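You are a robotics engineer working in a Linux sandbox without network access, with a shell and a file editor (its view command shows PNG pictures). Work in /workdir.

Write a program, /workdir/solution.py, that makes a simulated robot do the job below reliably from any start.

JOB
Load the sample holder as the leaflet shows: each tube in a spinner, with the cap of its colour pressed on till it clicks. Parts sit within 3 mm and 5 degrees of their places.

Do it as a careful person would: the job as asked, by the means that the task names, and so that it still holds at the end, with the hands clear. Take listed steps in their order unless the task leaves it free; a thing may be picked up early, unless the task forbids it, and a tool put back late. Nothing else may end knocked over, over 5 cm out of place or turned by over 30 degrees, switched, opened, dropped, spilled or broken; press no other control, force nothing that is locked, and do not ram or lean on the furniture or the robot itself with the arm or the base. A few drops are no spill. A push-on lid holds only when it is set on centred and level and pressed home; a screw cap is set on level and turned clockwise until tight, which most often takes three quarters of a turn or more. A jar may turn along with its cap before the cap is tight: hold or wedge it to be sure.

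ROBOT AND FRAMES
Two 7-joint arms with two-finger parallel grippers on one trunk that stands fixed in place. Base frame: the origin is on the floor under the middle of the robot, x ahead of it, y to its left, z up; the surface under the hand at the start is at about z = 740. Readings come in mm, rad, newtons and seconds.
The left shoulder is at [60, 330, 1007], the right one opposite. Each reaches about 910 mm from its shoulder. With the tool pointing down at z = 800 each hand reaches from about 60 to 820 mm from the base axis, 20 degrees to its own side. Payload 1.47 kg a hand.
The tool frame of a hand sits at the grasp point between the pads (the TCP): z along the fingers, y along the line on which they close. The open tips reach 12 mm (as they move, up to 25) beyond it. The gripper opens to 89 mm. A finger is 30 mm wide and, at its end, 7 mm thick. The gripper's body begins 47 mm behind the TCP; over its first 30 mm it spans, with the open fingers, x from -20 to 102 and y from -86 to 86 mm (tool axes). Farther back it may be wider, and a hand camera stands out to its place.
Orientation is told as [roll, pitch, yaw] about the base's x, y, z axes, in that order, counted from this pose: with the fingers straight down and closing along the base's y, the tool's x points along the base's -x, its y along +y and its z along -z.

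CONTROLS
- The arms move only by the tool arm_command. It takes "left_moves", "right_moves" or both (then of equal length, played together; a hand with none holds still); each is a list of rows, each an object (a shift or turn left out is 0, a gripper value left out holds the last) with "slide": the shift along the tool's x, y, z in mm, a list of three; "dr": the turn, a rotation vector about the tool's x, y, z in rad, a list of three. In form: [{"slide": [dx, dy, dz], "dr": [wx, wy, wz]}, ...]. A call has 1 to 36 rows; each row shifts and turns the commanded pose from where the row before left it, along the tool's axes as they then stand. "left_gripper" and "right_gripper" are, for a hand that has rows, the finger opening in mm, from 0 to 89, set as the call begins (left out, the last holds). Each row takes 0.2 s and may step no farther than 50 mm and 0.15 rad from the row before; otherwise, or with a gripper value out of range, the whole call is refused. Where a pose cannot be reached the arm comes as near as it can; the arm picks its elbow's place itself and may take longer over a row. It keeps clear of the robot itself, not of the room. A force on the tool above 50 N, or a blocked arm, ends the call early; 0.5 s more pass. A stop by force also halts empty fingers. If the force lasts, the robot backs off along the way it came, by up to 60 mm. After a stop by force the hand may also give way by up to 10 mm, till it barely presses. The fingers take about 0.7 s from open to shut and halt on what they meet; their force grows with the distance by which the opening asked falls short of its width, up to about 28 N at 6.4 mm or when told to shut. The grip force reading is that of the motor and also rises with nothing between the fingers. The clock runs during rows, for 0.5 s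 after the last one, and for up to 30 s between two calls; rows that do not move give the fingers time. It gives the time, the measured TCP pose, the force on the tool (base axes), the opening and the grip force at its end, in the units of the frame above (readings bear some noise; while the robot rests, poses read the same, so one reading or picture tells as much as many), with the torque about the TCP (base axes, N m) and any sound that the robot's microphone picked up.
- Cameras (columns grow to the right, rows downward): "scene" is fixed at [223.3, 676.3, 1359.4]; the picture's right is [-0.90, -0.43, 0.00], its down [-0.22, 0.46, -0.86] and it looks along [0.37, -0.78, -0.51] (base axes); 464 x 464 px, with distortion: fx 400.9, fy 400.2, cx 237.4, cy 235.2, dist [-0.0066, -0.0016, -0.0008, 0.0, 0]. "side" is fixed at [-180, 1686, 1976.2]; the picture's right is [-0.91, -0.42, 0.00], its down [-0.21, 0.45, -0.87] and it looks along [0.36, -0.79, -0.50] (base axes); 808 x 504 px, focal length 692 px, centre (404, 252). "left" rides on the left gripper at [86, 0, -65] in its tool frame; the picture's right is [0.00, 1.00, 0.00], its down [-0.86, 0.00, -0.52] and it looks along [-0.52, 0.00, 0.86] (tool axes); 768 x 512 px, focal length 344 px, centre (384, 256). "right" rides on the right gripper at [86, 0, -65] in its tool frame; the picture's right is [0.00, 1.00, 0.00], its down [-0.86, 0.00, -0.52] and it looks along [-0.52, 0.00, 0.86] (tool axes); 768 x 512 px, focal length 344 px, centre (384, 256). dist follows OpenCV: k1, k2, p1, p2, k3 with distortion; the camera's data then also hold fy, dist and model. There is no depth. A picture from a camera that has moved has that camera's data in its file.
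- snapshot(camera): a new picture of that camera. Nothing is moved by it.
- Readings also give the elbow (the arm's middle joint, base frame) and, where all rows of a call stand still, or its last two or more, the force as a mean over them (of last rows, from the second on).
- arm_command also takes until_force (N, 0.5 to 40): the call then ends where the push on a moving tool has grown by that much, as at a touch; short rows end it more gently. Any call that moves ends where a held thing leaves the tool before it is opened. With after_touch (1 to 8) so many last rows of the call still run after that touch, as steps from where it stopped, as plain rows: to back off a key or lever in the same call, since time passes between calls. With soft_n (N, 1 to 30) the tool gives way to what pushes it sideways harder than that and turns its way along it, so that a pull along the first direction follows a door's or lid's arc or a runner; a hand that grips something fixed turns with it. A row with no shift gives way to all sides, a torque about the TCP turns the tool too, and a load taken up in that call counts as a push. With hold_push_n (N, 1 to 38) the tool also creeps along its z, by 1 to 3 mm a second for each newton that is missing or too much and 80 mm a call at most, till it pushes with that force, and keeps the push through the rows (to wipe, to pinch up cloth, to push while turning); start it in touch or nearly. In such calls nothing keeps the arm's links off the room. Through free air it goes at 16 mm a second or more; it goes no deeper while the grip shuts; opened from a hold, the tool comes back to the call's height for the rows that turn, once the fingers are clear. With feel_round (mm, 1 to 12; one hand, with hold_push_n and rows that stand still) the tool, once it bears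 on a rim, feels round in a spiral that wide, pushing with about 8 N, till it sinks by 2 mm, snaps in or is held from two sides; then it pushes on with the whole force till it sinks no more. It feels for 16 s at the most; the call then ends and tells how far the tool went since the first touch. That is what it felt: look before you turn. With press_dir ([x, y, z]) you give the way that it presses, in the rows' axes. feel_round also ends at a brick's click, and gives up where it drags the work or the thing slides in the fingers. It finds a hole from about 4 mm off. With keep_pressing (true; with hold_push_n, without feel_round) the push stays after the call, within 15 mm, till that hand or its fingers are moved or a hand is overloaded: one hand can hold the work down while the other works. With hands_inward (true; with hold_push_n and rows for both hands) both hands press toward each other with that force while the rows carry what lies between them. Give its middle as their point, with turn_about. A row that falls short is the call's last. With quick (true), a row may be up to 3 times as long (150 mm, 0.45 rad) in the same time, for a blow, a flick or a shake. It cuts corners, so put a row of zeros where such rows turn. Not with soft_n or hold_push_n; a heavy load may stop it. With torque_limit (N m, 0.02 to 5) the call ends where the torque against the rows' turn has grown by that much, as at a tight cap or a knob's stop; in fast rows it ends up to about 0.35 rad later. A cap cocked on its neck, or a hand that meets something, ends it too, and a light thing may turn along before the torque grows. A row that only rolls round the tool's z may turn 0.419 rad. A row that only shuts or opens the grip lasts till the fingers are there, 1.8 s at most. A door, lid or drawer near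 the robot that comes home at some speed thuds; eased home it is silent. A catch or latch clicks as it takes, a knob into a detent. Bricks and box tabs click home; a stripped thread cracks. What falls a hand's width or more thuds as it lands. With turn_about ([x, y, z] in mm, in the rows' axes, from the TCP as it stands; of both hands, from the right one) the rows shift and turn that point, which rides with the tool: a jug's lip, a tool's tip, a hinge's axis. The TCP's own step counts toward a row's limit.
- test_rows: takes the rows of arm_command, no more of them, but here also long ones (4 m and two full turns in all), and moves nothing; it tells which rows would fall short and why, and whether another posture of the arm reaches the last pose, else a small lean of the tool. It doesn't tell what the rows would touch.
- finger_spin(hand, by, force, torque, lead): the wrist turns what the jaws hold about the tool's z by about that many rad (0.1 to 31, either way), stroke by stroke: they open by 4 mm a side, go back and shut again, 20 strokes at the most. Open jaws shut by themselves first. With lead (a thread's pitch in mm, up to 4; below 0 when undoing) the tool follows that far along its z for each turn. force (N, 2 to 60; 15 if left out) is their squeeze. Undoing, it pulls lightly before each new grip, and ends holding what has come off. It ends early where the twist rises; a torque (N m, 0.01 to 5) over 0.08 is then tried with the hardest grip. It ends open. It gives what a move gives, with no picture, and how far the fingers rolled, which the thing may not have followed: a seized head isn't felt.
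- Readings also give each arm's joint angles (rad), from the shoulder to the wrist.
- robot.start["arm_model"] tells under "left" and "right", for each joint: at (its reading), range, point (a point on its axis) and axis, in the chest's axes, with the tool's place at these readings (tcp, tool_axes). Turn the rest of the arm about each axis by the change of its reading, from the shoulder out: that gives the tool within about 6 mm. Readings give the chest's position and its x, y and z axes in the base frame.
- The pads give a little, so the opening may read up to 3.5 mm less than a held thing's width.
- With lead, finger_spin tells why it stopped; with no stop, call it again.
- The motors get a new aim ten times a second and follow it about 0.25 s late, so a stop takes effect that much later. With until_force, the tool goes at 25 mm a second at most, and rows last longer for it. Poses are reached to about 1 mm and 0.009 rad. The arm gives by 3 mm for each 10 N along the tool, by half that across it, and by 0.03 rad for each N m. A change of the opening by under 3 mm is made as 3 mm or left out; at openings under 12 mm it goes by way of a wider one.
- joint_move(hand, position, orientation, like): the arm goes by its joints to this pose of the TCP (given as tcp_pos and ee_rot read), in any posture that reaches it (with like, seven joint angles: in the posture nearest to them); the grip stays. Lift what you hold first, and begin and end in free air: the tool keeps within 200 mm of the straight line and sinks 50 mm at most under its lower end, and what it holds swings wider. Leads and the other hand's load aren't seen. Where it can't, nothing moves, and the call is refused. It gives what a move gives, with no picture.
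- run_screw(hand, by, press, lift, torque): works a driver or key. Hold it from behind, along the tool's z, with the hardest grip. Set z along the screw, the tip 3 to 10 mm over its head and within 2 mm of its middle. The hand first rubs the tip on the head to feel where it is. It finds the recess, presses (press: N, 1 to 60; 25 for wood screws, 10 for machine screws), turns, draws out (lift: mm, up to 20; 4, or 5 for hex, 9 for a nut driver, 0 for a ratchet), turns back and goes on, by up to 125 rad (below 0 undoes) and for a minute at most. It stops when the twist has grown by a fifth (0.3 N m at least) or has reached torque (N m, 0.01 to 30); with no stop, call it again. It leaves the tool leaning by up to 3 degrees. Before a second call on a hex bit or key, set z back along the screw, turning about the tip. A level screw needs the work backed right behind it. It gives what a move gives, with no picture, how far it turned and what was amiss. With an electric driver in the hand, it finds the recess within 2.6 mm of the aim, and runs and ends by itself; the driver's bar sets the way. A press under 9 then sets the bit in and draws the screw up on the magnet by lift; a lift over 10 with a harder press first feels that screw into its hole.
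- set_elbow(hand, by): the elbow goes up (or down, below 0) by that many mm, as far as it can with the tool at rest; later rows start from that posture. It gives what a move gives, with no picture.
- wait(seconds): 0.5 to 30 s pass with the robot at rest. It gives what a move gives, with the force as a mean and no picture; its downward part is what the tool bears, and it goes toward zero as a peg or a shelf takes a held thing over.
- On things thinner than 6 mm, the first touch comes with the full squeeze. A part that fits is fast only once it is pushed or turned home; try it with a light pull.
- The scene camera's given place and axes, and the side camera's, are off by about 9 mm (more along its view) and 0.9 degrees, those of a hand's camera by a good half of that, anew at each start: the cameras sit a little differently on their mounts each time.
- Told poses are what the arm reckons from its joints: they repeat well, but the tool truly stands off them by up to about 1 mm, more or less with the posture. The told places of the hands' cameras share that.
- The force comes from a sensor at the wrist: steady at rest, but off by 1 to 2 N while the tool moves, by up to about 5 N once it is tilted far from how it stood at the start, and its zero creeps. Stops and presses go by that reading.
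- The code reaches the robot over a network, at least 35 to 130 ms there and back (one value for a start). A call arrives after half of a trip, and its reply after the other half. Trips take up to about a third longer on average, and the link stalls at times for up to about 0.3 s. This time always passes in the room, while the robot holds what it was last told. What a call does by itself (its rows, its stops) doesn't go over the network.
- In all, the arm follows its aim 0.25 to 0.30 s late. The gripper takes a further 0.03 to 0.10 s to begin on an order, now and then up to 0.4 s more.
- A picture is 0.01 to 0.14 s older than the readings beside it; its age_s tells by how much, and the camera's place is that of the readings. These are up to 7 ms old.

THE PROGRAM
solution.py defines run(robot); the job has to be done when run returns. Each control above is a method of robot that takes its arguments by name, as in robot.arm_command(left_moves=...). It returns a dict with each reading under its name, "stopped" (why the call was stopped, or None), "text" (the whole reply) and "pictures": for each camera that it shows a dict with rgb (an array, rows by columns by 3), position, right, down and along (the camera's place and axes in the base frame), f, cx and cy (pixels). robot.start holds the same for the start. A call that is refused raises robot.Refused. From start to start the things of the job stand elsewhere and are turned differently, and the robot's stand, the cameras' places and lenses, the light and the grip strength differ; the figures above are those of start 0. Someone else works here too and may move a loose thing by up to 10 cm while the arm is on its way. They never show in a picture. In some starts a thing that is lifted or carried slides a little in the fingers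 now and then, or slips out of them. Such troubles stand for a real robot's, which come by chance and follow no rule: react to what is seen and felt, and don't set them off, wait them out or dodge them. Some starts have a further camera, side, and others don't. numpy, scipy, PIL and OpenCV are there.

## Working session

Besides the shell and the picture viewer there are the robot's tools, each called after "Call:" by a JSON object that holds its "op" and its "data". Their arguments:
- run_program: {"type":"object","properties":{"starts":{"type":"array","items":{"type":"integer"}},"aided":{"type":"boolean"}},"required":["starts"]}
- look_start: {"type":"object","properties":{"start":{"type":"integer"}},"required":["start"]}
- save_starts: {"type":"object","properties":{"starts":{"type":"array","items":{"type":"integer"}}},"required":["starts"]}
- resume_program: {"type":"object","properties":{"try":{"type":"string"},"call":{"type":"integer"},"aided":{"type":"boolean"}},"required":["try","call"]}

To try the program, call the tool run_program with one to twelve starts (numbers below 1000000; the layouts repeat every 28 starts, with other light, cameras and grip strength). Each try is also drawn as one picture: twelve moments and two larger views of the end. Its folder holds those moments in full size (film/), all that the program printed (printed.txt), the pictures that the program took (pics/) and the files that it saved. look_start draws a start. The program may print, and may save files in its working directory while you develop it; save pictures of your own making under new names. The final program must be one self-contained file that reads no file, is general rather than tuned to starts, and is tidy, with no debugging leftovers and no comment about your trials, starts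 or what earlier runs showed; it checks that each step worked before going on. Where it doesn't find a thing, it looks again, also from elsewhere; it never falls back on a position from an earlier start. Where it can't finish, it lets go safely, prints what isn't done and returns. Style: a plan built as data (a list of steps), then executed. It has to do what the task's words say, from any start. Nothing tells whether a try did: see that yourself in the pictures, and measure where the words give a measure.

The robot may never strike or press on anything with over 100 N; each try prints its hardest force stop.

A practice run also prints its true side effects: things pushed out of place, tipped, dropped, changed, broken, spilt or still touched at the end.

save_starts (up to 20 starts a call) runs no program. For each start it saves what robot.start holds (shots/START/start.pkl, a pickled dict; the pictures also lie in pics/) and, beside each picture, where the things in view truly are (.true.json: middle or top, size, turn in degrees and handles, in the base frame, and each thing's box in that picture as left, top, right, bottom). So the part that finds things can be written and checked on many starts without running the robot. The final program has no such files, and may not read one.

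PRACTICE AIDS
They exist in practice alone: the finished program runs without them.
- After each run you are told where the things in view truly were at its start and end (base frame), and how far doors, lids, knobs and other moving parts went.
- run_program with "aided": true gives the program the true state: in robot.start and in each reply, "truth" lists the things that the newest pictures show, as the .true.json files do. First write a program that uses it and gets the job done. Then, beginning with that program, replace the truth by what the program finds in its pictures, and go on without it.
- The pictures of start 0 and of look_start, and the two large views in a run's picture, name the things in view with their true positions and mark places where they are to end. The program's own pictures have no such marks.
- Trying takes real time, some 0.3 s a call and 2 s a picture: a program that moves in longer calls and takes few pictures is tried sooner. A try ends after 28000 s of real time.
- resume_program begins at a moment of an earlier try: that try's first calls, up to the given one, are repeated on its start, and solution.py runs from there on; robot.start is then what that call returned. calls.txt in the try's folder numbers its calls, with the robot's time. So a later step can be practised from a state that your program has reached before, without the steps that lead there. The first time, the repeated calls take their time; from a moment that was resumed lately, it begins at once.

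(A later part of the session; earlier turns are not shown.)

```bash
cd /workdir && cat src/00_head.py src/10_things.py src/20_picture.py src/22_calib.py
```

```text
"""Load the NMR sample holder as its leaflet shows: spinners first, then tubes, then caps.

Lengths are in mm and in the base frame unless a name or a comment says otherwise.
"""
import heapq
import itertools
from collections import Counter
from collections.abc import Callable
from dataclasses import dataclass, field, replace
from functools import partial

import cv2
import numpy as np
from scipy.ndimage import gaussian_filter1d, map_coordinates
from scipy.spatial.transform import Rotation

HANDS = ("left", "right")
KINDS = ("spinner", "tube", "cap")      # in the order in which they are loaded
SLOTS = range(4)
COLOURS = ("red", "yellow", "green", "blue")
UP = np.array([0.0, 0.0, 1.0])
TABLE_HEIGHT = 740.0        # as told; the holder's rings give the measured height
TOOL_DOWN = np.diag([-1.0, 1.0, -1.0])


class Setback(Exception):
    """A step did not work out; the message says what was seen or felt."""


class Refusal(Setback):
    """The robot would not make a move, and nothing has moved."""


def unit(v):
    v = np.asarray(v, float)
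    return v / np.maximum(np.linalg.norm(v, axis=-1, keepdims=True), 1e-9)


def turn(rotvec):
    return Rotation.from_rotvec(rotvec).as_matrix()


def turn_between(start, end):
    """Rotation vector, in base axes, that takes the orientation start to end."""
    return Rotation.from_matrix(end @ np.swapaxes(start, -1, -2)).as_rotvec()


def tool_axes(yaw, pitch):
    """Tool orientation with level jaws (degrees); a negative pitch swings the camera under the hand."""
    yaw, pitch = np.broadcast_arrays(yaw, pitch)
    angles = np.stack([np.zeros(yaw.shape), pitch, yaw], -1)
    return Rotation.from_euler("xyz", angles, degrees=True).as_matrix() @ TOOL_DOWN


def pitch_of(rot):
    return np.degrees(np.arctan2(rot[..., 2, 0], -rot[..., 2, 2]))


def frame_along(axis):
    """Right-handed axes whose z is the given direction."""
    x = unit(np.cross([0.0, 1.0, 0.0] if abs(axis[1]) < 0.9 else UP, axis))
    return np.column_stack([x, np.cross(axis, x), axis])


def level_frame(yaw):
    return turn(yaw * UP)


@dataclass
class Solid:
    """A box, or a cylinder about its own z."""

    centre: np.ndarray
    axes: np.ndarray
    half: np.ndarray
    cylinder: bool = False

    def distance(self, points):
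        """Signed distance of the points from the surface."""
        local = np.abs((points - self.centre) @ self.axes)
        if self.cylinder:
            excess = np.stack([np.hypot(local[..., 0], local[..., 1]), local[..., 2]], -1) - self.half[1:]
        else:
            excess = local - self.half
        return np.linalg.norm(np.maximum(excess, 0), axis=-1) + np.minimum(excess.max(-1), 0)

    def entry(self, eye, points):
        """Where the ray from the eye to each point enters, as a share of the way; inf for a miss."""
        start, way = (eye - self.centre) @ self.axes, (points - eye) @ self.axes + 1e-9
        bounds = np.stack([(-self.half - start) / way, (self.half - start) / way])
        near, far = bounds.min(0).max(-1), bounds.max(0).min(-1)
        if self.cylinder:
            length = (way[..., :2] ** 2).sum(-1)
            middle = -(way[..., :2] @ start[:2]) / length
            spread = middle ** 2 - (start[:2] @ start[:2] - self.half[0] ** 2) / length
            root = np.sqrt(np.maximum(spread, 0))
            near, far = np.maximum(near, middle - root), np.minimum(far, middle + root)
        return np.where((near < far) & (near > 0), near, np.inf)


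@dataclass
class Fixture:
    """Something that stands level on the table: the holder, a plate or the leaflet."""

    origin: np.ndarray
    axes: np.ndarray

    def at(self, local):
        return self.origin + np.asarray(local, float) @ self.axes.T

    def box(self, low, high):
        low, high = np.array(low, float), np.array(high, float)
        return Solid(self.at((low + high) / 2), self.axes, (high - low) / 2)

    def post(self, x, y, radius, height):
        return Solid(self.at([x, y, height / 2]), self.axes, np.array([radius, radius, height / 2]), True)


ROW = np.array([78.0, 26.0, -26.0, -78.0])      # slots 1 to 4, and the sockets of both plates
PLATE_HEIGHT = 12.0
RING_RADIUS, RING_HEIGHT = 14.0, 74.0
BOARD_HALF, RACK_HALF = (60.0, 105.0), (40.0, 105.0)
SOCKET_OFFSET, SOCKET_DEPTH = 30.0, 40.0        # on the board, and in the rack
LEAFLET_WIDTH, LEAFLET_LENGTH, LEAFLET_LEAN = 420.0, 328.0, np.radians(36)

# Sections along each part's axis: radius, from, to, and whether it has the part's colour.
SECTIONS = {
    "spinner": ((8.4, 2.2, 26, True), (12.6, 26, 44.4, True), (12.6, 44.4, 50, False), (12.5, 50, 54.5, True)),
    "tube": ((3.5, 2, 85, True), (5.1, 118.4, 118.5, False), (5.1, 118.5, 151.8, True), (5.1, 151.8, 151.9, False)),
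    "cap": ((7.45, 0.5, 14.6, True),),
}
BODIES = {"spinner": ((8.5, 0, 25), (12.5, 25, 55)), "tube": ((5.0, 0, 178),), "cap": ((7.5, 0, 15),)}
MARK_HEIGHT = {"spinner": 35.0, "tube": 135.0, "cap": 7.5}     # the middle of its boldest colour
# Height of each part's foot over the table: home in the holder, and just above what takes it.
HOME_HEIGHT = {"spinner": 49.0, "tube": 12.0, "cap": 178.5}
MOUTH_HEIGHT = {"spinner": 74.0, "tube": 104.0, "cap": 190.0}
LOOK_HEIGHT = 25.0          # over the mouth, where the held part waits while the camera looks


@dataclass(eq=False)
class Part:
    """A spinner, tube or cap; its axis runs from the foot to the end that belongs on top."""

    kind: str
    colour: str
    foot: np.ndarray
    axis: np.ndarray

    def __str__(self):
        return "spinner" if self.kind == "spinner" else f"{self.colour} {self.kind}"

    @property
    def length(self):
        return BODIES[self.kind][-1][2]

    @property
    def radius(self):
        return BODIES[self.kind][-1][0]

    @property
    def middle(self):
        return self.at(self.length / 2)

    @property
    def tilt(self):
        return np.degrees(np.arccos(np.clip(self.axis[2], -1, 1)))

    def at(self, height):
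        return self.foot + np.multiply.outer(height, self.axis)

    def moved(self, shift, rot=np.eye(3), pivot=np.zeros(3)):
        return replace(self, foot=pivot + rot @ (self.foot - pivot) + shift, axis=rot @ self.axis)

    def solids(self, sections=None):
        axes = frame_along(self.axis)
        return [Solid(self.at((low + high) / 2), axes, np.array([radius, radius, (high - low) / 2]), True)
                for radius, low, high, *_ in sections or BODIES[self.kind]]

    def shows_colour(self, eye, points):
        """Whether the ray to each point first meets a coloured section."""
        sections = SECTIONS[self.kind]
        entries = np.array([solid.entry(eye, points) for solid in self.solids(sections)])
        return np.isfinite(entries.min(0)) & np.array([s[3] for s in sections])[entries.argmin(0)]

    def outline(self, eye):
        """Points on the border of the part's colour as seen from the eye, with outward normals."""
        axes = frame_along(self.axis)
        x, y, _ = (eye - self.foot) @ axes
        points, tangents = [], []
        for radius, low, high, coloured in SECTIONS[self.kind]:
            if not coloured:
                continue
            angles = np.linspace(0, 2 * np.pi, int(3 * radius), endpoint=False)
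            spokes = np.column_stack([np.cos(angles), np.sin(angles), 0 * angles]) @ axes.T
            for height in (low, high):
                points.append(self.at(height) + radius * spokes)
                tangents.append(np.cross(self.axis, spokes))
            heights = np.linspace(low + 1.5, high - 1.5, int(min(12, (high - low) / 2)))
            swing = np.arccos(min(1, radius / max(np.hypot(x, y), 1e-6)))
            for angle in np.arctan2(y, x) + np.array([-swing, swing]):
                points.append(self.at(heights) + radius * axes @ [np.cos(angle), np.sin(angle), 0])
                tangents.append(np.tile(self.axis, (len(heights), 1)))
        points = np.vstack(points)
        normals = unit(np.cross(np.vstack(tangents), points - eye))
        ahead, behind = self.shows_colour(eye, points + np.multiply.outer([0.3, -0.3], normals))
        normals[ahead] *= -1
        return points[ahead != behind], normals[ahead != behind]

    def core(self):
        """Points well inside the coloured sections."""
        axes = frame_along(self.axis)
        spokes = np.array([[0, 0, 0], [1, 0, 0], [0, 1, 0], [-1, 0, 0], [0, -1, 0]]) @ axes.T
        return np.vstack([(self.at(np.linspace(low + 3, high - 3, 4))[:, None] + 0.6 * radius * spokes).reshape(-1, 3)
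                          for radius, low, high, coloured in SECTIONS[self.kind] if coloured and high - low > 6])


def finger_tip(gap):
    """How far the finger tips reach beyond the TCP at this opening."""
    return 12 + np.sqrt(55 ** 2 - (35.47 - (88.8 - gap) / 2) ** 2) - 42.04


def finger_spheres(gap):
    """Rows x, y, z, radius in the tool frame that fill both fingers and their links."""
    tip, half = finger_tip(gap), gap / 2
    rows = [(x, half + 3.5, tip - back, 3.5) for x in np.linspace(-11.5, 11.5, 5) for back in np.arange(3.5, 40, 6)]
    rows += [(x, half + 10.5, tip - back, 3.5) for x in (-5.5, 0, 5.5) for back in np.arange(11.5, 40, 6)]
    joint = np.array([0, half + 8, tip - 46, 11])
    knuckle = np.array([0, 50 + 0.32 * gap, tip - 64 - 0.12 * gap, 11])
    for start, end in ((joint, knuckle), (knuckle, [0, 38, -90, 13]), (joint, [0, 13, -62, 15])):
        rows += list(np.linspace(start, end, 5))
    rows = np.array(rows)
    return np.vstack([rows, rows * [1, -1, 1, 1]])


PALM_SPHERES = np.array(
    [(x, y, z, 21) for z, xs in ((-66, (-2, 14)), (-90, (-8, 15)), (-115, (-14, 17)), (-140, (-18, 18)))
     for x in xs for y in (-33, -11, 11, 33)]
    + [(0, 0, -165, 43), (0, 0, -195, 46), (-42, 0, -94, 21), (-42, 0, -106, 21)]
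    + [(96, 0, -80, 22), (76, 0, -94, 11), (62, 0, -103, 11), (48, 0, -112, 11)], float)


# Logarithms of red / green and blue / green, with the room's grey at zero.
HUES = {"tan": (0.18, -0.32), "yellow": (0.22, -1.2), "orange": (0.65, -1.1),
        "red": (1.1, -0.1), "green": (-0.73, -0.6), "blue": (-0.42, 0.62)}
# Mixes of red, green and blue that are zero on anything grey and high on the colour.
CONTRASTS = {"tan": (0.7, 0.3, -1.0), "yellow": (0.6, 0.4, -1.0), "red": (1.0, -0.5, -0.5),
             "green": (-0.6, 1.0, -0.4), "blue": (-0.6, -0.4, 1.0)}
SHADED_RIM = 0.3        # pixels by which shading draws the border of a colour inward


class Picture:
    """A picture of a hand camera, with the corrections for that camera's mount and colour cast."""

    def __init__(self, shot, hand, tcp, tool, gap):
        self.hand, self.tcp, self.tool, self.gap = hand, tcp, tool, gap
        self.rgb = np.asarray(shot["rgb"])[..., :3]
        self.focal = float(shot["f"])
        self.centre = np.array([shot["cx"], shot["cy"]], float) - 0.5
        self.told_eye = np.array(shot["position"], float)
        self.told_axes = Rotation.from_matrix(np.column_stack([shot["right"], shot["down"], shot["along"]])).as_matrix()
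        self.correct(np.zeros(6), np.ones(3))

    def correct(self, mount, gains):
        """Applies the mount's shift and turn (in the camera's axes) and the gains of the three colours."""
        self.eye = self.told_eye + self.told_axes @ mount[:3]
        self.axes = self.told_axes @ turn(mount[3:])
        self.gains = gains
        self.layers = {}

    def project(self, points):
        local = (points - self.eye) @ self.axes
        return self.centre + self.focal * local[..., :2] / np.maximum(local[..., 2:], 1e-3)

    def layer(self, name):
        """One value a pixel: "light", "clear" of the hand, "is <colour>", or the contrast of a colour."""
        if name not in self.layers:
            if name == "light":
                image = self.rgb.mean(2, dtype=np.float32)
            elif name == "clear":
                image = self.clear_of_hand()
            elif name == "hue":
                image = self.hues()
            elif name.startswith("is "):
                image = self.layer("hue") == list(HUES).index(name[3:])
            else:
                image = self.rgb @ (self.gains * CONTRASTS[name]).astype(np.float32)
                self.layers = {other: kept for other, kept in self.layers.items() if other not in CONTRASTS}
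            self.layers[name] = image
        return self.layers[name]

    def clear_of_hand(self):
        mask = np.ones(self.rgb.shape[:2], np.uint8)
        spheres = finger_spheres(self.gap)
        centres = self.tcp + spheres[:, :3] @ self.tool.T
        margins = np.where(np.abs(spheres[:, 1]) > self.gap / 2 + 5, 3.0, 0.8)
        sizes = self.focal * (spheres[:, 3] + margins) / ((centres - self.eye) @ self.axes[:, 2])
        for pixel, size in zip(self.project(centres), sizes):
            if 0 < size < 400:
                cv2.circle(mask, (round(pixel[0]), round(pixel[1])), round(size), 0, -1)
        return mask

    def hues(self):
        """Index into HUES of each pixel's colour, or -1 for a grey one."""
        smooth = cv2.GaussianBlur(self.rgb.astype(np.float32), (0, 0), 0.8)
        red, green, blue = np.moveaxis(np.log(smooth * self.gains + 6), 2, 0)
        chroma = np.stack([red - green, blue - green], -1)
        strength = np.linalg.norm(chroma, axis=-1)
        hue = (chroma @ unit(list(HUES.values())).T).argmax(-1)
        warm = hue < 3
        hue[warm] = np.where(strength < 0.58, 0, np.where(chroma[..., 0] < 0.36 * strength, 1, 2))[warm]
        return np.where(strength > np.where(warm, 0.24, 0.33), hue, -1).astype(np.int8)

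    def sample(self, name, points):
        """The layer's value at each point in space; zero outside the picture."""
        pixels = self.project(points)
        return map_coordinates(self.layer(name), [pixels[..., 1], pixels[..., 0]], np.float32, order=1)

    def sees(self, points, screens=()):
        """Which points are in the picture, hidden neither by the fingers nor by one of the solids."""
        seen = self.sample("clear", points) > 0.99
        for solid in screens:
            seen &= solid.entry(self.eye, points) > 1
        return seen

    def across(self, points, tangents, outward):
        """The normals of an edge as this camera sees it."""
        normals = unit(np.cross(self.eye - points, tangents))
        return normals * np.sign((normals * outward).sum(1, keepdims=True))

    def edge_offsets(self, name, points, normals, reach, sign=1):
        """How far along each normal the layer falls most steeply, and by how much a pixel."""
        scale = np.linalg.norm(points - self.eye, axis=1) / self.focal
        span = np.ceil(reach / np.median(scale)) + 3
        steps = np.arange(-span, span + 0.1, 0.5)
        probes = points[:, None] + (scale[:, None] * steps)[..., None] * normals[:, None]
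        slope = -2 * sign * gaussian_filter1d(self.sample(name, probes), 1.6, axis=1, order=1, mode="nearest")
        best = (slope * (1 - 0.5 * (steps / span) ** 2))[:, 3:-3].argmax(1) + 3
        before, peak, after = (slope[np.arange(len(points)), best + k] for k in (-1, 0, 1))
        nudge = np.clip(0.5 * (after - before) / np.maximum(2 * peak - before - after, 1e-6), -1, 1)
        pixels = self.project(probes[:, [0, -1]])
        inside = ((pixels > 0) & (pixels < np.array(self.rgb.shape[1::-1]) - 1)).all((1, 2))
        return (steps[best] + 0.5 * nudge) * scale, peak * inside


def robust_step(rates, offsets, weights, scale, pull, spread):
    """Least squares that discounts offsets far beyond the scale, drawn toward pull within spread."""
    step = np.zeros(rates.shape[1])
    for width in scale * np.array([4, 2, 1, 1, 1]):
        weighted = rates.T * weights / (1 + ((offsets - rates @ step) / width) ** 2)
        step = np.linalg.solve(weighted @ rates + np.diag(spread ** -2.0), weighted @ offsets + pull / spread ** 2)
    return step


def motion_rates(points, normals, pivot, axes=np.eye(3)):
    """How a shift and a turn about the pivot, in the given axes, move each point along its normal."""
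    return np.hstack([normals @ axes, np.cross(points - pivot, normals) @ axes])


def fit_part(part, pictures, spread, screens=(), axes=np.eye(3), pivot=None, reach=5.0):
    """Moves the part onto its colour's edges. Returns it and the share of its outline that lies on them.

    spread tells how far it may be off: three shifts and three turns (degrees) in the given axes.
    """
    spread = np.concatenate([spread[:3], np.radians(spread[3:])])
    pivot = part.middle if pivot is None else pivot
    total, match = np.zeros(6), 0.0
    for width in (reach, 0.6 * reach, 1.5, 1.0):
        rates, offsets, found = [], [], []
        for picture in pictures:
            points, normals = part.outline(picture.eye)
            seen = picture.sees(points - 1.5 * normals, screens)
            if seen.sum() < 6:
                continue
            points, normals = points[seen], normals[seen]
            offset, slope = picture.edge_offsets(part.colour, points, normals, width)
            rates.append(motion_rates(points, normals, pivot, axes))
            offsets.append(offset + SHADED_RIM * np.linalg.norm(points - picture.eye, axis=1) / picture.focal)
            found.append(slope > max(1.5, 0.2 * np.percentile(slope, 80)))
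        if not rates:
            return part, 0.0
        rates, offsets, found = np.vstack(rates), np.concatenate(offsets), np.concatenate(found)
        step = robust_step(rates, offsets, 2.0 * found, max(0.4, width / 4), -total, spread)
        total += step
        part = part.moved(axes @ step[:3], turn(axes @ step[3:]), pivot)
        pivot = pivot + axes @ step[:3]
        match = np.mean(found * np.exp(-0.5 * ((offsets - rates @ step) / 0.7) ** 2))
    return part, match


def colour_votes(colour, points, pictures, screens=()):
    """For each point, how many pictures show the colour there, and how many see the point at all."""
    votes, views = np.zeros((2,) + points.shape[:-1])
    for picture in pictures:
        seen = picture.sees(points, screens)
        votes += seen * picture.sample("is " + colour, points)
        views += seen
    return votes, views


def colour_share(part, pictures, screens=()):
    """The share of the part's visible inside at which the pictures show its colour."""
    votes, views = colour_votes(part.colour, part.core(), pictures, screens)
    return votes.sum() / max(views.sum(), 1)


ROUNDED_TIP = 0.9       # by which a finger looks shorter than it is


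def table_grid(height, step, low=(300, -520), high=(940, 420)):
    x, y = np.meshgrid(np.arange(low[0], high[0], step), np.arange(low[1], high[1], step), indexing="ij")
    return np.stack([x, y, np.broadcast_to(height, x.shape)], -1).astype(float)


def ring_row(picture, table):
    """The middles of the holder's four rings, from slot 1 on, if this picture shows them all."""
    step = 1.5
    grid = table_grid(table + RING_HEIGHT, step)
    light = np.log(picture.sample("light", grid) + 10)
    radius = step * np.hypot(*np.mgrid[-14:15, -14:15])
    hole, ring, around = (cv2.filter2D(light, -1, zone / zone.sum())
                          for zone in (radius < 6, abs(radius - 11.5) < 2, abs(radius - 18.5) < 2))
    score = (ring - np.maximum(hole, around)) * picture.sees(grid)
    peaks = (score == cv2.dilate(score, np.ones((21, 21)))) & (score > 0.25)
    spots = grid[peaks][np.argsort(-score[peaks])[:7]]
    for row in itertools.combinations(spots[np.argsort(-spots[:, 1])], 4):
        gaps = np.diff(row, axis=0)
        if np.abs(gaps - gaps.mean(0)).max() < 4 and 42 < np.linalg.norm(gaps.mean(0)) < 62:
            return np.array(row)
    return None


def ring_marks(picture, holder, reach):
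    """Points on the rings' outer edges, their normals, the offsets seen, and which were seen."""
    angles = np.tile(np.linspace(0, 2 * np.pi, 16, endpoint=False), 4)
    spokes = np.column_stack([np.cos(angles), np.sin(angles), 0 * angles])
    points = holder.at([(0, y, RING_HEIGHT) for y in np.repeat(ROW, 16)]) + RING_RADIUS * spokes
    normals = picture.across(points, np.cross(UP, spokes), spokes)
    offsets, slopes = picture.edge_offsets("light", points, normals, reach)
    return points, normals, offsets, (slopes > 6) & picture.sees(points + 3 * normals)


def finger_marks(picture, reach):
    """The same for the far edges and the ends of the two finger pads."""
    tip, rows = finger_tip(picture.gap), []
    for y in (-picture.gap / 2, picture.gap / 2):
        rows += [(-15, y, tip - back, 0, 0, 1, -1, 0, 0) for back in np.linspace(7, 33, 10)]
        rows += [(x, y, tip - ROUNDED_TIP, 1, 0, 0, 0, 0, 1) for x in np.linspace(-9, 9, 10)]
    points, tangents, outward = (columns @ picture.tool.T for columns in np.hsplit(np.array(rows), 3))
    points += picture.tcp
    normals = picture.across(points, tangents, outward)
    offsets, slopes = picture.edge_offsets("light", points, normals, reach, sign=-1)
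    dark_inside = picture.sample("light", points + (offsets[:, None] - 1.5) * normals) < 55
    return points, normals, offsets, (slopes > 5) & dark_inside


def calibrate(pictures, table):
    """Finds the holder and, from its rings and the fingers' edges, how each hand camera is mounted."""
    rows = {picture: row for picture in pictures if (row := ring_row(picture, table)) is not None}
    if len(rows) < 2:
        raise Setback("the holder's rings are not in view")
    row = np.median(list(rows.values()), axis=0)
    along = row[0] - row[3]
    holder = Fixture(row.mean(0) - RING_HEIGHT * UP, level_frame(np.arctan2(-along[0], along[1])))
    mounts = np.zeros((2, 6))
    spread = np.array(2 * [6, 6, 6, 0.015, 0.015, 0.015] + [50, 50, 50, 1])
    aims = {picture: (row - picture.eye) @ picture.axes for picture, row in rows.items()}
    for reach in (14, 8, 4, 2.5, 1.5, 1.5):
        rates, offsets, weights = [], [], []
        for picture in pictures:
            marks = [(*finger_marks(picture, reach), 0.3, False)]
            if reach < 5:
                marks.append((*ring_marks(picture, holder, reach), 0.25, True))
            elif picture in aims:
                points = np.tile(holder.at([(0, y, RING_HEIGHT) for y in ROW]), (2, 1))
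                sights = np.tile(aims[picture] @ picture.axes.T, (2, 1))
                normals = unit(np.cross(sights, np.repeat(picture.axes.T[:2], 4, 0)))
                marks.append((points, normals, ((picture.eye - points) * normals).sum(1), np.ones(8), 1.0, True))
            for points, normals, offset, seen, weight, on_holder in marks:
                block = np.zeros((len(points), 16))
                first = 6 * HANDS.index(picture.hand)
                block[:, first:first + 6] = -motion_rates(points, normals, picture.eye, picture.axes)
                block[:, 12:] = on_holder * motion_rates(points, normals, holder.origin)[:, [0, 1, 2, 5]]
                rates.append(block)
                offsets.append(offset)
                weights.append(weight * seen)
        pull = np.concatenate([-mounts.ravel(), [0, 0, table - holder.origin[2], 0]])
        spread[14] = 0.15 if reach < 3 and abs(pull[14]) < 5 else 50
        step = robust_step(np.vstack(rates), np.concatenate(offsets), np.concatenate(weights), reach / 3, pull, spread)
        mounts += step[:12].reshape(2, 6)
        holder = Fixture(holder.origin + step[12:15], level_frame(step[15]) @ holder.axes)
        for picture in pictures:
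            picture.correct(mounts[HANDS.index(picture.hand)], picture.gains)
    return dict(zip(HANDS, mounts)), holder


def colour_gains(pictures):
    """Gains that make the room, which fills most of these pictures, a neutral grey."""
    pixels = np.vstack([picture.rgb[::4, ::4].reshape(-1, 3) for picture in pictures]) + 1.0
    pixels = pixels[pixels[:, 1] > 50]
    return 1 / np.median(pixels / pixels[:, 1:2], axis=0)
```

```bash
cd /workdir && cat src/24_find.py src/26_scene.py src/28_watch.py src/30_kin.py
```

```text
def light_map(pictures, grid):
    """Brightness of a plane as most pictures show it; the table is about one."""
    layers = np.ma.array([picture.sample("light", grid) / np.median(picture.layer("light")) for picture in pictures],
                         mask=[~picture.sees(grid) for picture in pictures])
    return np.ma.median(layers, axis=0).filled(1.0)


def match_outline(pictures, table, height, pattern, yaws):
    """The place and turn at which a pattern of bright (+1) and dark (-1) zones fits best, or None."""
    grid = table_grid(table + height, 2)
    bright = np.clip((light_map(pictures, grid) - 1.05) / 0.3, 0, 1).astype(np.float32)
    offsets = 2.0 * np.moveaxis(np.mgrid[-118:119, -118:119], 0, -1)

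    def best_place(yaw):
        zones = pattern(*np.moveaxis(offsets @ level_frame(yaw)[:2, :2], -1, 0))
        score = cv2.filter2D(bright, -1, zones / zones[zones > 0].sum(), borderType=cv2.BORDER_REPLICATE)
        return score.max(), yaw, tuple(grid.reshape(-1, 3)[score.argmax()])

    _, rough, _ = max(map(best_place, np.radians(yaws)))
    score, yaw, place = max(map(best_place, rough + np.radians(np.arange(-2, 2.1, 0.5))))
    return Fixture(np.array(place) - height * UP, level_frame(yaw)) if score > 0.45 else None


def find_plate(pictures, table, half):
    """A white plate; its y runs along the sockets, and those of the board lie on its +x side."""
    def border(x, y):
        outside = np.maximum(np.abs(x) - half[0], np.abs(y) - half[1])
        return np.clip(-outside / 2, -1, 1) * (np.abs(outside) < 7)

    plate = match_outline(pictures, table, PLATE_HEIGHT, border, np.arange(0, 180, 4))
    if plate is None:
        return None
    sides = np.repeat([(1, 0, 0), (0, 1, 0), (-1, 0, 0), (0, -1, 0)], 12, 0)
    rim = (sides + np.cross(UP, sides) * np.tile(np.linspace(-0.9, 0.9, 12), 4)[:, None]) * (*half, 0)
    for reach in (5.0, 2.5):
        points, outward = plate.at(rim + PLATE_HEIGHT * UP), sides @ plate.axes.T
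        marks = []
        for picture in pictures:
            normals = picture.across(points, np.cross(UP, outward), outward)
            offsets, slopes = picture.edge_offsets("light", points, normals, reach)
            sharp = picture.sees(points) & (slopes > 5) & ((unit(picture.eye - points) * outward).sum(1) < 0.05)
            marks.append((motion_rates(points, normals, plate.origin)[:, [0, 1, 5]], offsets, 1.0 * sharp))
        x, y, yaw = robust_step(*map(np.concatenate, zip(*marks)), 1.0, np.zeros(3), np.array([3, 3, 0.03]))
        plate = Fixture(plate.origin + [x, y, 0], level_frame(yaw) @ plate.axes)
    bores = plate.at([[(x, y, 34) for y in ROW] for x in (-SOCKET_OFFSET, SOCKET_OFFSET)])
    if np.diff(light_map(pictures, bores).mean(1))[0] > 0:
        plate.axes = plate.axes @ level_frame(np.pi)
    return plate


def find_leaflet(pictures, table):
    """The leaflet, by the middle of its foot; its x points away from the reader."""
    def foot(x, y):
        beyond = np.abs(y) - LEAFLET_WIDTH / 2
        ends = (x > 0) & (x < 8) & (beyond > 0) & (beyond < 20)
        return np.clip(x / 2, -1, 1) * (np.abs(x) < 8) * (beyond < 0) - ends

    return match_outline(pictures, table, 1.0, foot, np.arange(-45, 46, 3))


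def read_leaflet(pictures, leaflet):
    """The colours for slots 1 to 4: the row of dots on the dark holder that is drawn from above."""
    across, up = np.meshgrid(np.arange(LEAFLET_WIDTH / 2, -LEAFLET_WIDTH / 2, -1), np.arange(LEAFLET_LENGTH))
    sheet = leaflet.at(np.stack([up * np.sin(LEAFLET_LEAN), across, up * np.cos(LEAFLET_LEAN)], -1))
    rim = (abs(np.hypot(*np.mgrid[-14:15, -14:15]) - 11) < 2).astype(float)
    readings = []
    for picture in pictures:
        dark = picture.sees(sheet) & (picture.sample("light", sheet) < 0.8 * np.median(picture.layer("light")))
        framed = cv2.filter2D(dark.astype(float), -1, rim / rim.sum()) > 0.8
        dots = [cv2.GaussianBlur(picture.sample("is " + colour, sheet), (0, 0), 2) * framed for colour in COLOURS]
        rows, columns = np.transpose([np.unravel_index(dot.argmax(), dot.shape) for dot in dots])
        gaps = np.diff(np.sort(columns))
        if min(dot.max() for dot in dots) > 0.2 and np.ptp(rows) < 8 and np.ptp(gaps) < 6 and gaps.min() > 12:
            readings.append(tuple(COLOURS[i] for i in np.argsort(columns)))
    return max(readings, key=readings.count, default=None)


def find_wall(pictures, table):
    """The y of the shadowed seam in which a wall meets the table on the right, or None."""
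    grid = table_grid(table, 2, (380, -760), (760, -400))
    profile = gaussian_filter1d(np.median(light_map(pictures, grid), axis=0), 1.5)
    depth = np.minimum(profile[:-30], profile[30:]) - profile[15:-15]
    return grid[0, 15 + depth.argmax(), 1] if depth.max() > 0.04 else None


def opening_shade(cap, pictures, screens):
    """How dark the middle of the foot end and of the top end look; nan for an end that is not seen."""
    shades = []
    for end, outward in ((cap.foot, -cap.axis), (cap.at(cap.length), cap.axis)):
        ratios, weights = [], []
        for picture in pictures:
            facing = unit(picture.eye - end) @ outward
            if facing > 0.4 and picture.sees((end + 0.5 * outward)[None], screens)[0]:
                inside = picture.sample(cap.colour, end[None])[0]
                rim = picture.sample(cap.colour, picture_border(cap, picture))
                ratios.append(inside / max(np.percentile(rim, 75), 1))
                weights.append(facing ** 2 / np.linalg.norm(picture.eye - end) ** 2)
        shades.append(np.average(ratios, weights=weights) if ratios else np.nan)
    return shades


def picture_border(part, picture):
    points, normals = part.outline(picture.eye)
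    return points - 1.8 * normals


def resting_poses(kind, colour, seed, floor, standing):
    """The ways in which a part may rest on the floor's height with its colour at the seed."""
    base = np.append(seed[:2], floor)
    upright = Part(kind, colour, base, UP)
    if standing:
        return [upright]
    count = {"spinner": 24, "tube": 120, "cap": 12}[kind]
    axes = [level_frame(angle)[:, 0] for angle in np.linspace(0, 2 * np.pi, count, endpoint=False)]
    poses = [Part(kind, colour, base + upright.radius * UP - MARK_HEIGHT[kind] * axis, axis) for axis in axes]
    if kind == "cap":
        return poses[:count // 2]
    return poses + [Part(kind, colour, upright.at(upright.length), -UP)] * (kind == "spinner")


def settle(part, pictures, screens, reach=5.0):
    """Fits a part that rests on something level, so that its height and lean are nearly known."""
    lying = abs(part.axis[2]) < 0.7
    lean = 0.6 if part.kind == "tube" and not lying else 1.0
    return fit_part(part, pictures, [6, 6, 0.25, lean, lean, 20 if lying else 1], screens, reach=reach)


def find_parts(kind, colour, pictures, floors, screens, sockets=()):
    """All parts of this kind and colour that rest in a socket or on one of the floors (grids of points), best first."""
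    guesses = [Part(kind, colour, socket, UP) for socket in sockets]
    for floor, standing in itertools.product(floors, (True, False)):
        grid = floor + (MARK_HEIGHT[kind] if standing else BODIES[kind][-1][0]) * UP
        likely = colour_votes(colour, grid, pictures)[0] > 1.5
        votes, views = colour_votes(colour, grid[likely], pictures, screens)
        hull = np.zeros(likely.shape)
        hull[likely] = (votes > 1.5) & (votes > 0.6 * views)
        hull = cv2.GaussianBlur(hull, (0, 0), 3.5 if kind == "spinner" else 2.5)
        peaks = (hull == cv2.dilate(hull, np.ones((7, 7)))) & (hull > 0.3)
        for seed in floor[peaks][np.argsort(-hull[peaks])[:10]]:
            poses = resting_poses(kind, colour, seed, seed[2], standing)
            votes, views = colour_votes(colour, np.array([pose.core() for pose in poses]), pictures, screens)
            shares = (votes / np.maximum(views, 1)).mean(1) if not standing else votes.sum(1) / (views.sum(1) + 1)
            guesses += [poses[index] for index in np.argsort(-shares)[:6 if kind == "cap" else 3] if shares[index] > 0.45]
    fits = [settle(guess, pictures, screens) for guess in guesses]
    found = [(match * colour_share(part, pictures, screens), part) for part, match in fits]
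    parts = []
    for score, part in sorted(found, key=lambda entry: -entry[0]):
        if score > 0.17 and all(solid.distance(part.core()).min() > 0 for other in parts for solid in other.solids()):
            parts.append(part)
    return parts


@dataclass
class Scene:
    """What is known of the work place."""

    table: float
    holder: Fixture
    leaflet: Fixture = None
    board: Fixture = None
    rack: Fixture = None
    wall: float = None
    order: tuple = None
    loose: list = field(default_factory=list)
    loaded: dict = field(default_factory=dict)      # (kind, slot) -> part

    def platforms(self):
        """The low plates on which a part may stand."""
        plates = ((self.holder, (40, 120)), (self.board, BOARD_HALF), (self.rack, RACK_HALF))
        return [plate.box([-x, -y, 0], [x, y, PLATE_HEIGHT]) for plate, (x, y) in plates if plate]

    def fixtures(self):
        holder = self.holder
        solids = self.platforms() + [holder.box([-25, -115, 65], [23, 115, RING_HEIGHT - 1])]
        solids += [holder.box([-20, y - 5, 0], [20, y + 5, 66]) for y in (-110, 110)]
        if self.board:
            solids += [self.board.post(SOCKET_OFFSET, y, 13, 34) for y in ROW]
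            solids += [self.board.post(-SOCKET_OFFSET, y, 3, 17) for y in ROW]
        if self.rack:
            solids += [self.rack.post(0, y, 8.5, 52) for y in ROW]
        if self.leaflet:
            sheet = Fixture(self.leaflet.origin, self.leaflet.axes @ turn([0, LEAFLET_LEAN, 0]))
            solids.append(sheet.box([0, -LEAFLET_WIDTH / 2, 0], [150, LEAFLET_WIDTH / 2, LEAFLET_LENGTH]))
        return solids

    def solids(self, without=(), loose=True):
        """The fixtures and the parts."""
        parts = list(self.loaded.values()) + loose * self.loose
        return self.fixtures() + [solid for part in parts if part not in without for solid in part.solids()]

    def floors(self):
        """Grids of the points on which a loose part may rest: the table with its plates, and the holder's top."""
        low = table_grid(self.table, 2, (230, -560), (930, 400))
        for plate in self.platforms():
            low[..., 2][plate.distance(low + UP) < 0] = self.table + PLATE_HEIGHT
        return low, self.holder.at(table_grid(RING_HEIGHT - 1, 2, (-30, -120), (30, 120)))

    def empty_slots(self, kind):
        return [slot for slot in SLOTS if (kind, slot) not in self.loaded]

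    def slot_for(self, part):
        return self.empty_slots("spinner")[0] if part.kind == "spinner" else self.order.index(part.colour)

    def home(self, kind, slot):
        """The part as it should sit in the end."""
        colour = "tan" if kind == "spinner" else self.order[slot]
        return Part(kind, colour, self.holder.at([0, ROW[slot], HOME_HEIGHT[kind]]), UP)


def pad_frame(part, picture):
    """Axes ahead, across the jaws and up, and the point at which the pads hold the part."""
    across = picture.tool[:, 1]
    ahead = unit(np.cross(across, UP))
    pads = picture.tcp + (finger_tip(picture.gap) - 12) * picture.tool[:, 2]
    return (np.column_stack([ahead, across, np.cross(ahead, across)]),
            part.at(np.clip((pads - part.foot) @ part.axis, 0, part.length)))


def gripped_part(part, picture, screens):
    """Fits a part that has just been gripped and still rests where it was."""
    axes, pivot = pad_frame(part, picture)
    centring = -((pivot - picture.tcp) @ axes[:, 1]) * axes[:, 1]
    swivel = 0.2 if abs(part.axis[2]) > 0.7 else 3
    if part.tilt < 3 and part.kind != "tube":
        part = replace(part, axis=UP)
    return fit_part(part.moved(centring), [picture], [2, 0.15, 0.2, 0.2, 0.15, swivel], screens, axes, pivot + centring, reach=3)


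def held_part(part, picture):
    """Fits a carried part, which may have slid or swung in the plane of the pads."""
    axes, pivot = pad_frame(part, picture)
    firm, match = fit_part(part, [picture], [0.2, 0.15, 0.2, 0.2, 0.1, 0.1], (), axes, pivot, reach=3)
    swings = (0,) if part.kind == "cap" else (0, -3, 3, -7, 7, -13, 13)     # a cap's outline does not tell its lean
    guesses = [part.moved(-slide * UP, turn(np.radians(swing) * axes[:, 1]), pivot)
               for slide in (0, 4, 8, 13) for swing in swings]
    spread = [1, 0.15, 3, 0.2, 2 if len(swings) > 1 else 0.1, 0.1]
    slid = max((fit_part(guess, [picture], spread, (), axes, pivot) for guess in guesses), key=lambda fit: fit[1])
    return slid if slid[1] > match + 0.1 else (firm, match)


def seated_part(scene, kind, slot, pictures):
    """The part in this slot, however far it has gone down and however it leans, or None."""
    home, screens = scene.home(kind, slot), scene.solids()
    pivot, spread = scene.holder.at([0, ROW[slot], RING_HEIGHT]), [0.7, 0.7, 4, 2, 2, 1]
    if kind == "cap":
        tube = scene.loaded["tube", slot]
        screens = scene.solids(without=[tube])
        home = replace(home, foot=tube.at(HOME_HEIGHT["cap"] - HOME_HEIGHT["tube"]), axis=tube.axis)
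        pivot, spread = home.middle, [1.5, 1.5, 4, 1, 1, 1]
    rises = np.arange(0, MOUTH_HEIGHT[kind] - HOME_HEIGHT[kind], 3)
    likeliest = max((home.moved(rise * UP) for rise in rises), key=lambda part: colour_share(part, pictures, screens))
    fits = [fit_part(guess, pictures, spread, screens, pivot=pivot) for guess in (home, likeliest)]
    part, match = max(fits, key=lambda fit: fit[1])
    return part if match > 0.25 and colour_share(part, pictures, screens) > 0.25 else None


def ring_middle(picture, holder, slot, screens):
    """The middle of this slot's ring as one close picture shows it."""
    for reach in (3.0, 1.5):
        points, normals, offsets, seen = ring_marks(picture, holder, reach)
        weights = (seen & picture.sees(points, screens)) * np.where(np.arange(len(points)) // 16 == slot, 2.0, 0.3)
        shift = robust_step(normals[:, :2], offsets, weights, 0.4, np.zeros(2), np.full(2, 1.5))
        holder = replace(holder, origin=holder.origin + np.append(shift, 0))
    return holder.at([0, ROW[slot], RING_HEIGHT])


def right_way_up(cap, pictures, screens):
    """The cap with its foot at the end that looks dark, which is the open one."""
    foot, top = np.nan_to_num(opening_shade(cap, pictures, screens), nan=0.85)
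    return cap if top >= foot else replace(cap, foot=cap.at(cap.length), axis=-cap.axis)


def has_gone(part, picture, screens):
    """Whether the picture has a good view of the part's place and does not show it there."""
    votes, views = colour_votes(part.colour, part.core(), [picture], screens)
    return views.mean() > 0.7 and votes.sum() < 0.1 * views.sum()


def read_parts(scene, pictures):
    """Fills the scene with the parts that sit in the holder and those that lie about."""
    scene.loaded, scene.loose = {}, []
    for slot, kind in itertools.product(SLOTS, KINDS):
        if kind == "spinner" or (KINDS[KINDS.index(kind) - 1], slot) in scene.loaded:
            if part := seated_part(scene, kind, slot, pictures):
                scene.loaded[kind, slot] = part
    floors = scene.floors()
    for kind in ("tube", "spinner", "cap"):
        wanted = Counter(scene.home(kind, slot).colour for slot in scene.empty_slots(kind))
        for colour, count in wanted.items():
            screens = scene.solids()
            sockets = [scene.rack.at([0, y, PLATE_HEIGHT]) for y in ROW] if kind == "tube" and scene.rack else []
            for part in find_parts(kind, colour, pictures, floors, screens, sockets)[:count]:
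                scene.loose.append(right_way_up(part, pictures, screens) if kind == "cap" else part)


class Kinematics:
    """One arm's forward and inverse kinematics, for many postures at once."""

    TWISTS = (0.0, -0.35, 0.35, -0.8, 0.8)
    LEAST_BEND = 0.72

    def __init__(self, start, hand):
        model = start["arm_model"][hand]
        chest = np.array(start["chest axes"], float).T
        origin = np.array(start["chest position"], float)
        self.rest = np.array(model["at"], float)
        self.limits = np.array(model["range"], float)
        self.points = np.array(model["point"], float) @ chest.T + origin
        self.axes = unit(np.array(model["axis"], float) @ chest.T)
        self.tcp = chest @ np.array(model["tcp"], float) + origin
        self.tool = Rotation.from_matrix(chest @ np.array(model["tool_axes"], float).T).as_matrix()
        self.shoulder = self.points[1]

    def forward(self, postures):
        """TCP, tool axes, joint points and joint axes of each posture."""
        postures = np.atleast_2d(postures)
        rot = np.tile(np.eye(3), (len(postures), 1, 1))
        shift = np.zeros((len(postures), 3))
        points, axes = [], []
        for point, axis, change in zip(self.points, self.axes, (postures - self.rest).T):
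            points.append(rot @ point + shift)
            axes.append(rot @ axis)
            rot = rot @ turn(change[:, None] * axis)
            shift = points[-1] - rot @ point
        return rot @ self.tcp + shift, rot @ self.tool, np.stack(points, 1), np.stack(axes, 1)

    def follow(self, postures, pos, rot, keep_twist=False, rounds=8):
        """The postures that the least joint motion leads to, and whether each reaches its pose."""
        postures = np.array(np.atleast_2d(postures), float)
        for _ in range(rounds):
            tcp, tool, points, axes = self.forward(postures)
            error = np.hstack([(pos - tcp) / 300, turn_between(tool, rot)])
            rates = np.concatenate([np.cross(axes, tcp[:, None] - points) / 300, axes], 2)
            if keep_twist:
                rates[:, 2] = 0
            normal = np.swapaxes(rates, 1, 2) @ rates + 3e-4 * np.eye(6)
            step = (rates @ np.linalg.solve(normal, error[..., None]))[..., 0]
            postures += step / np.maximum(1, np.abs(step).max(1, keepdims=True) / 0.4)
        return postures, np.linalg.norm(error, axis=1) < 3e-3

    def solve(self, pos, rot):
        """Postures [pose, twist, joint] for the poses, and which of them are usable."""
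        pos, rot = np.atleast_2d(pos), np.reshape(rot, (-1, 3, 3))
        count = len(self.TWISTS)
        pos, rot = np.repeat(pos, count, 0), np.repeat(rot, count, 0)
        seeds = np.tile([0.0, 0.4, 0.0, 1.7, 0.0, 0.9, 0.0], (len(pos), 1))
        seeds[:, 2] = np.tile(self.TWISTS, len(pos) // count)
        reach = pos - 220 * rot[:, :, 2] - self.shoulder
        seeds[:, 0] = np.arctan2(reach[:, 1], reach[:, 0]) * self.axes[0, 2] - 0.6 * seeds[:, 2]
        _, tool, _, axes = self.forward(seeds)
        offset = Rotation.from_matrix(rot @ np.swapaxes(tool, 1, 2)).as_quat()
        seeds[:, 6] = 2 * np.arctan2((offset[:, :3] * axes[:, 6]).sum(1), offset[:, 3])
        postures, reached = self.follow(seeds, pos, rot, keep_twist=True, rounds=18)
        postures[:, 6] = (postures[:, 6] + np.pi) % (2 * np.pi) - np.pi
        return postures.reshape(-1, count, 7), (reached & self.usable(postures)).reshape(-1, count)

    def tucked(self, pos, rot):
        """The posture for this pose in which a drawn-back elbow leans toward the trunk, away from the walls."""
        return self.solve(pos, rot)[0][0, self.TWISTS.index(0.35)]

    def usable(self, postures, spare=0.1):
        """Within the joint ranges, neither stretched out nor with the wrist folded over."""
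        inside = (postures > self.limits[:, 0] + spare) & (postures < self.limits[:, 1] - spare)
        return (inside.all(-1) & (postures[..., 3] > self.LEAST_BEND) & (postures[..., 3] < 2.85)
                & (postures[..., 5] > 0.15) & (np.abs(postures[..., 4]) < 1.9))

    @staticmethod
    def strain(postures):
        """How awkward a posture is; zero for an easy one."""
        q = np.moveaxis(postures, -1, 0)
        return (0.6 * np.abs(q[2]) + 4 * np.maximum(0, 1.1 - q[3]) + 4 * np.maximum(0, 0.55 - q[5])
                + 0.3 * np.abs(q[4]) + 4 * np.maximum(0, np.abs(q[6]) - 2.7))
```

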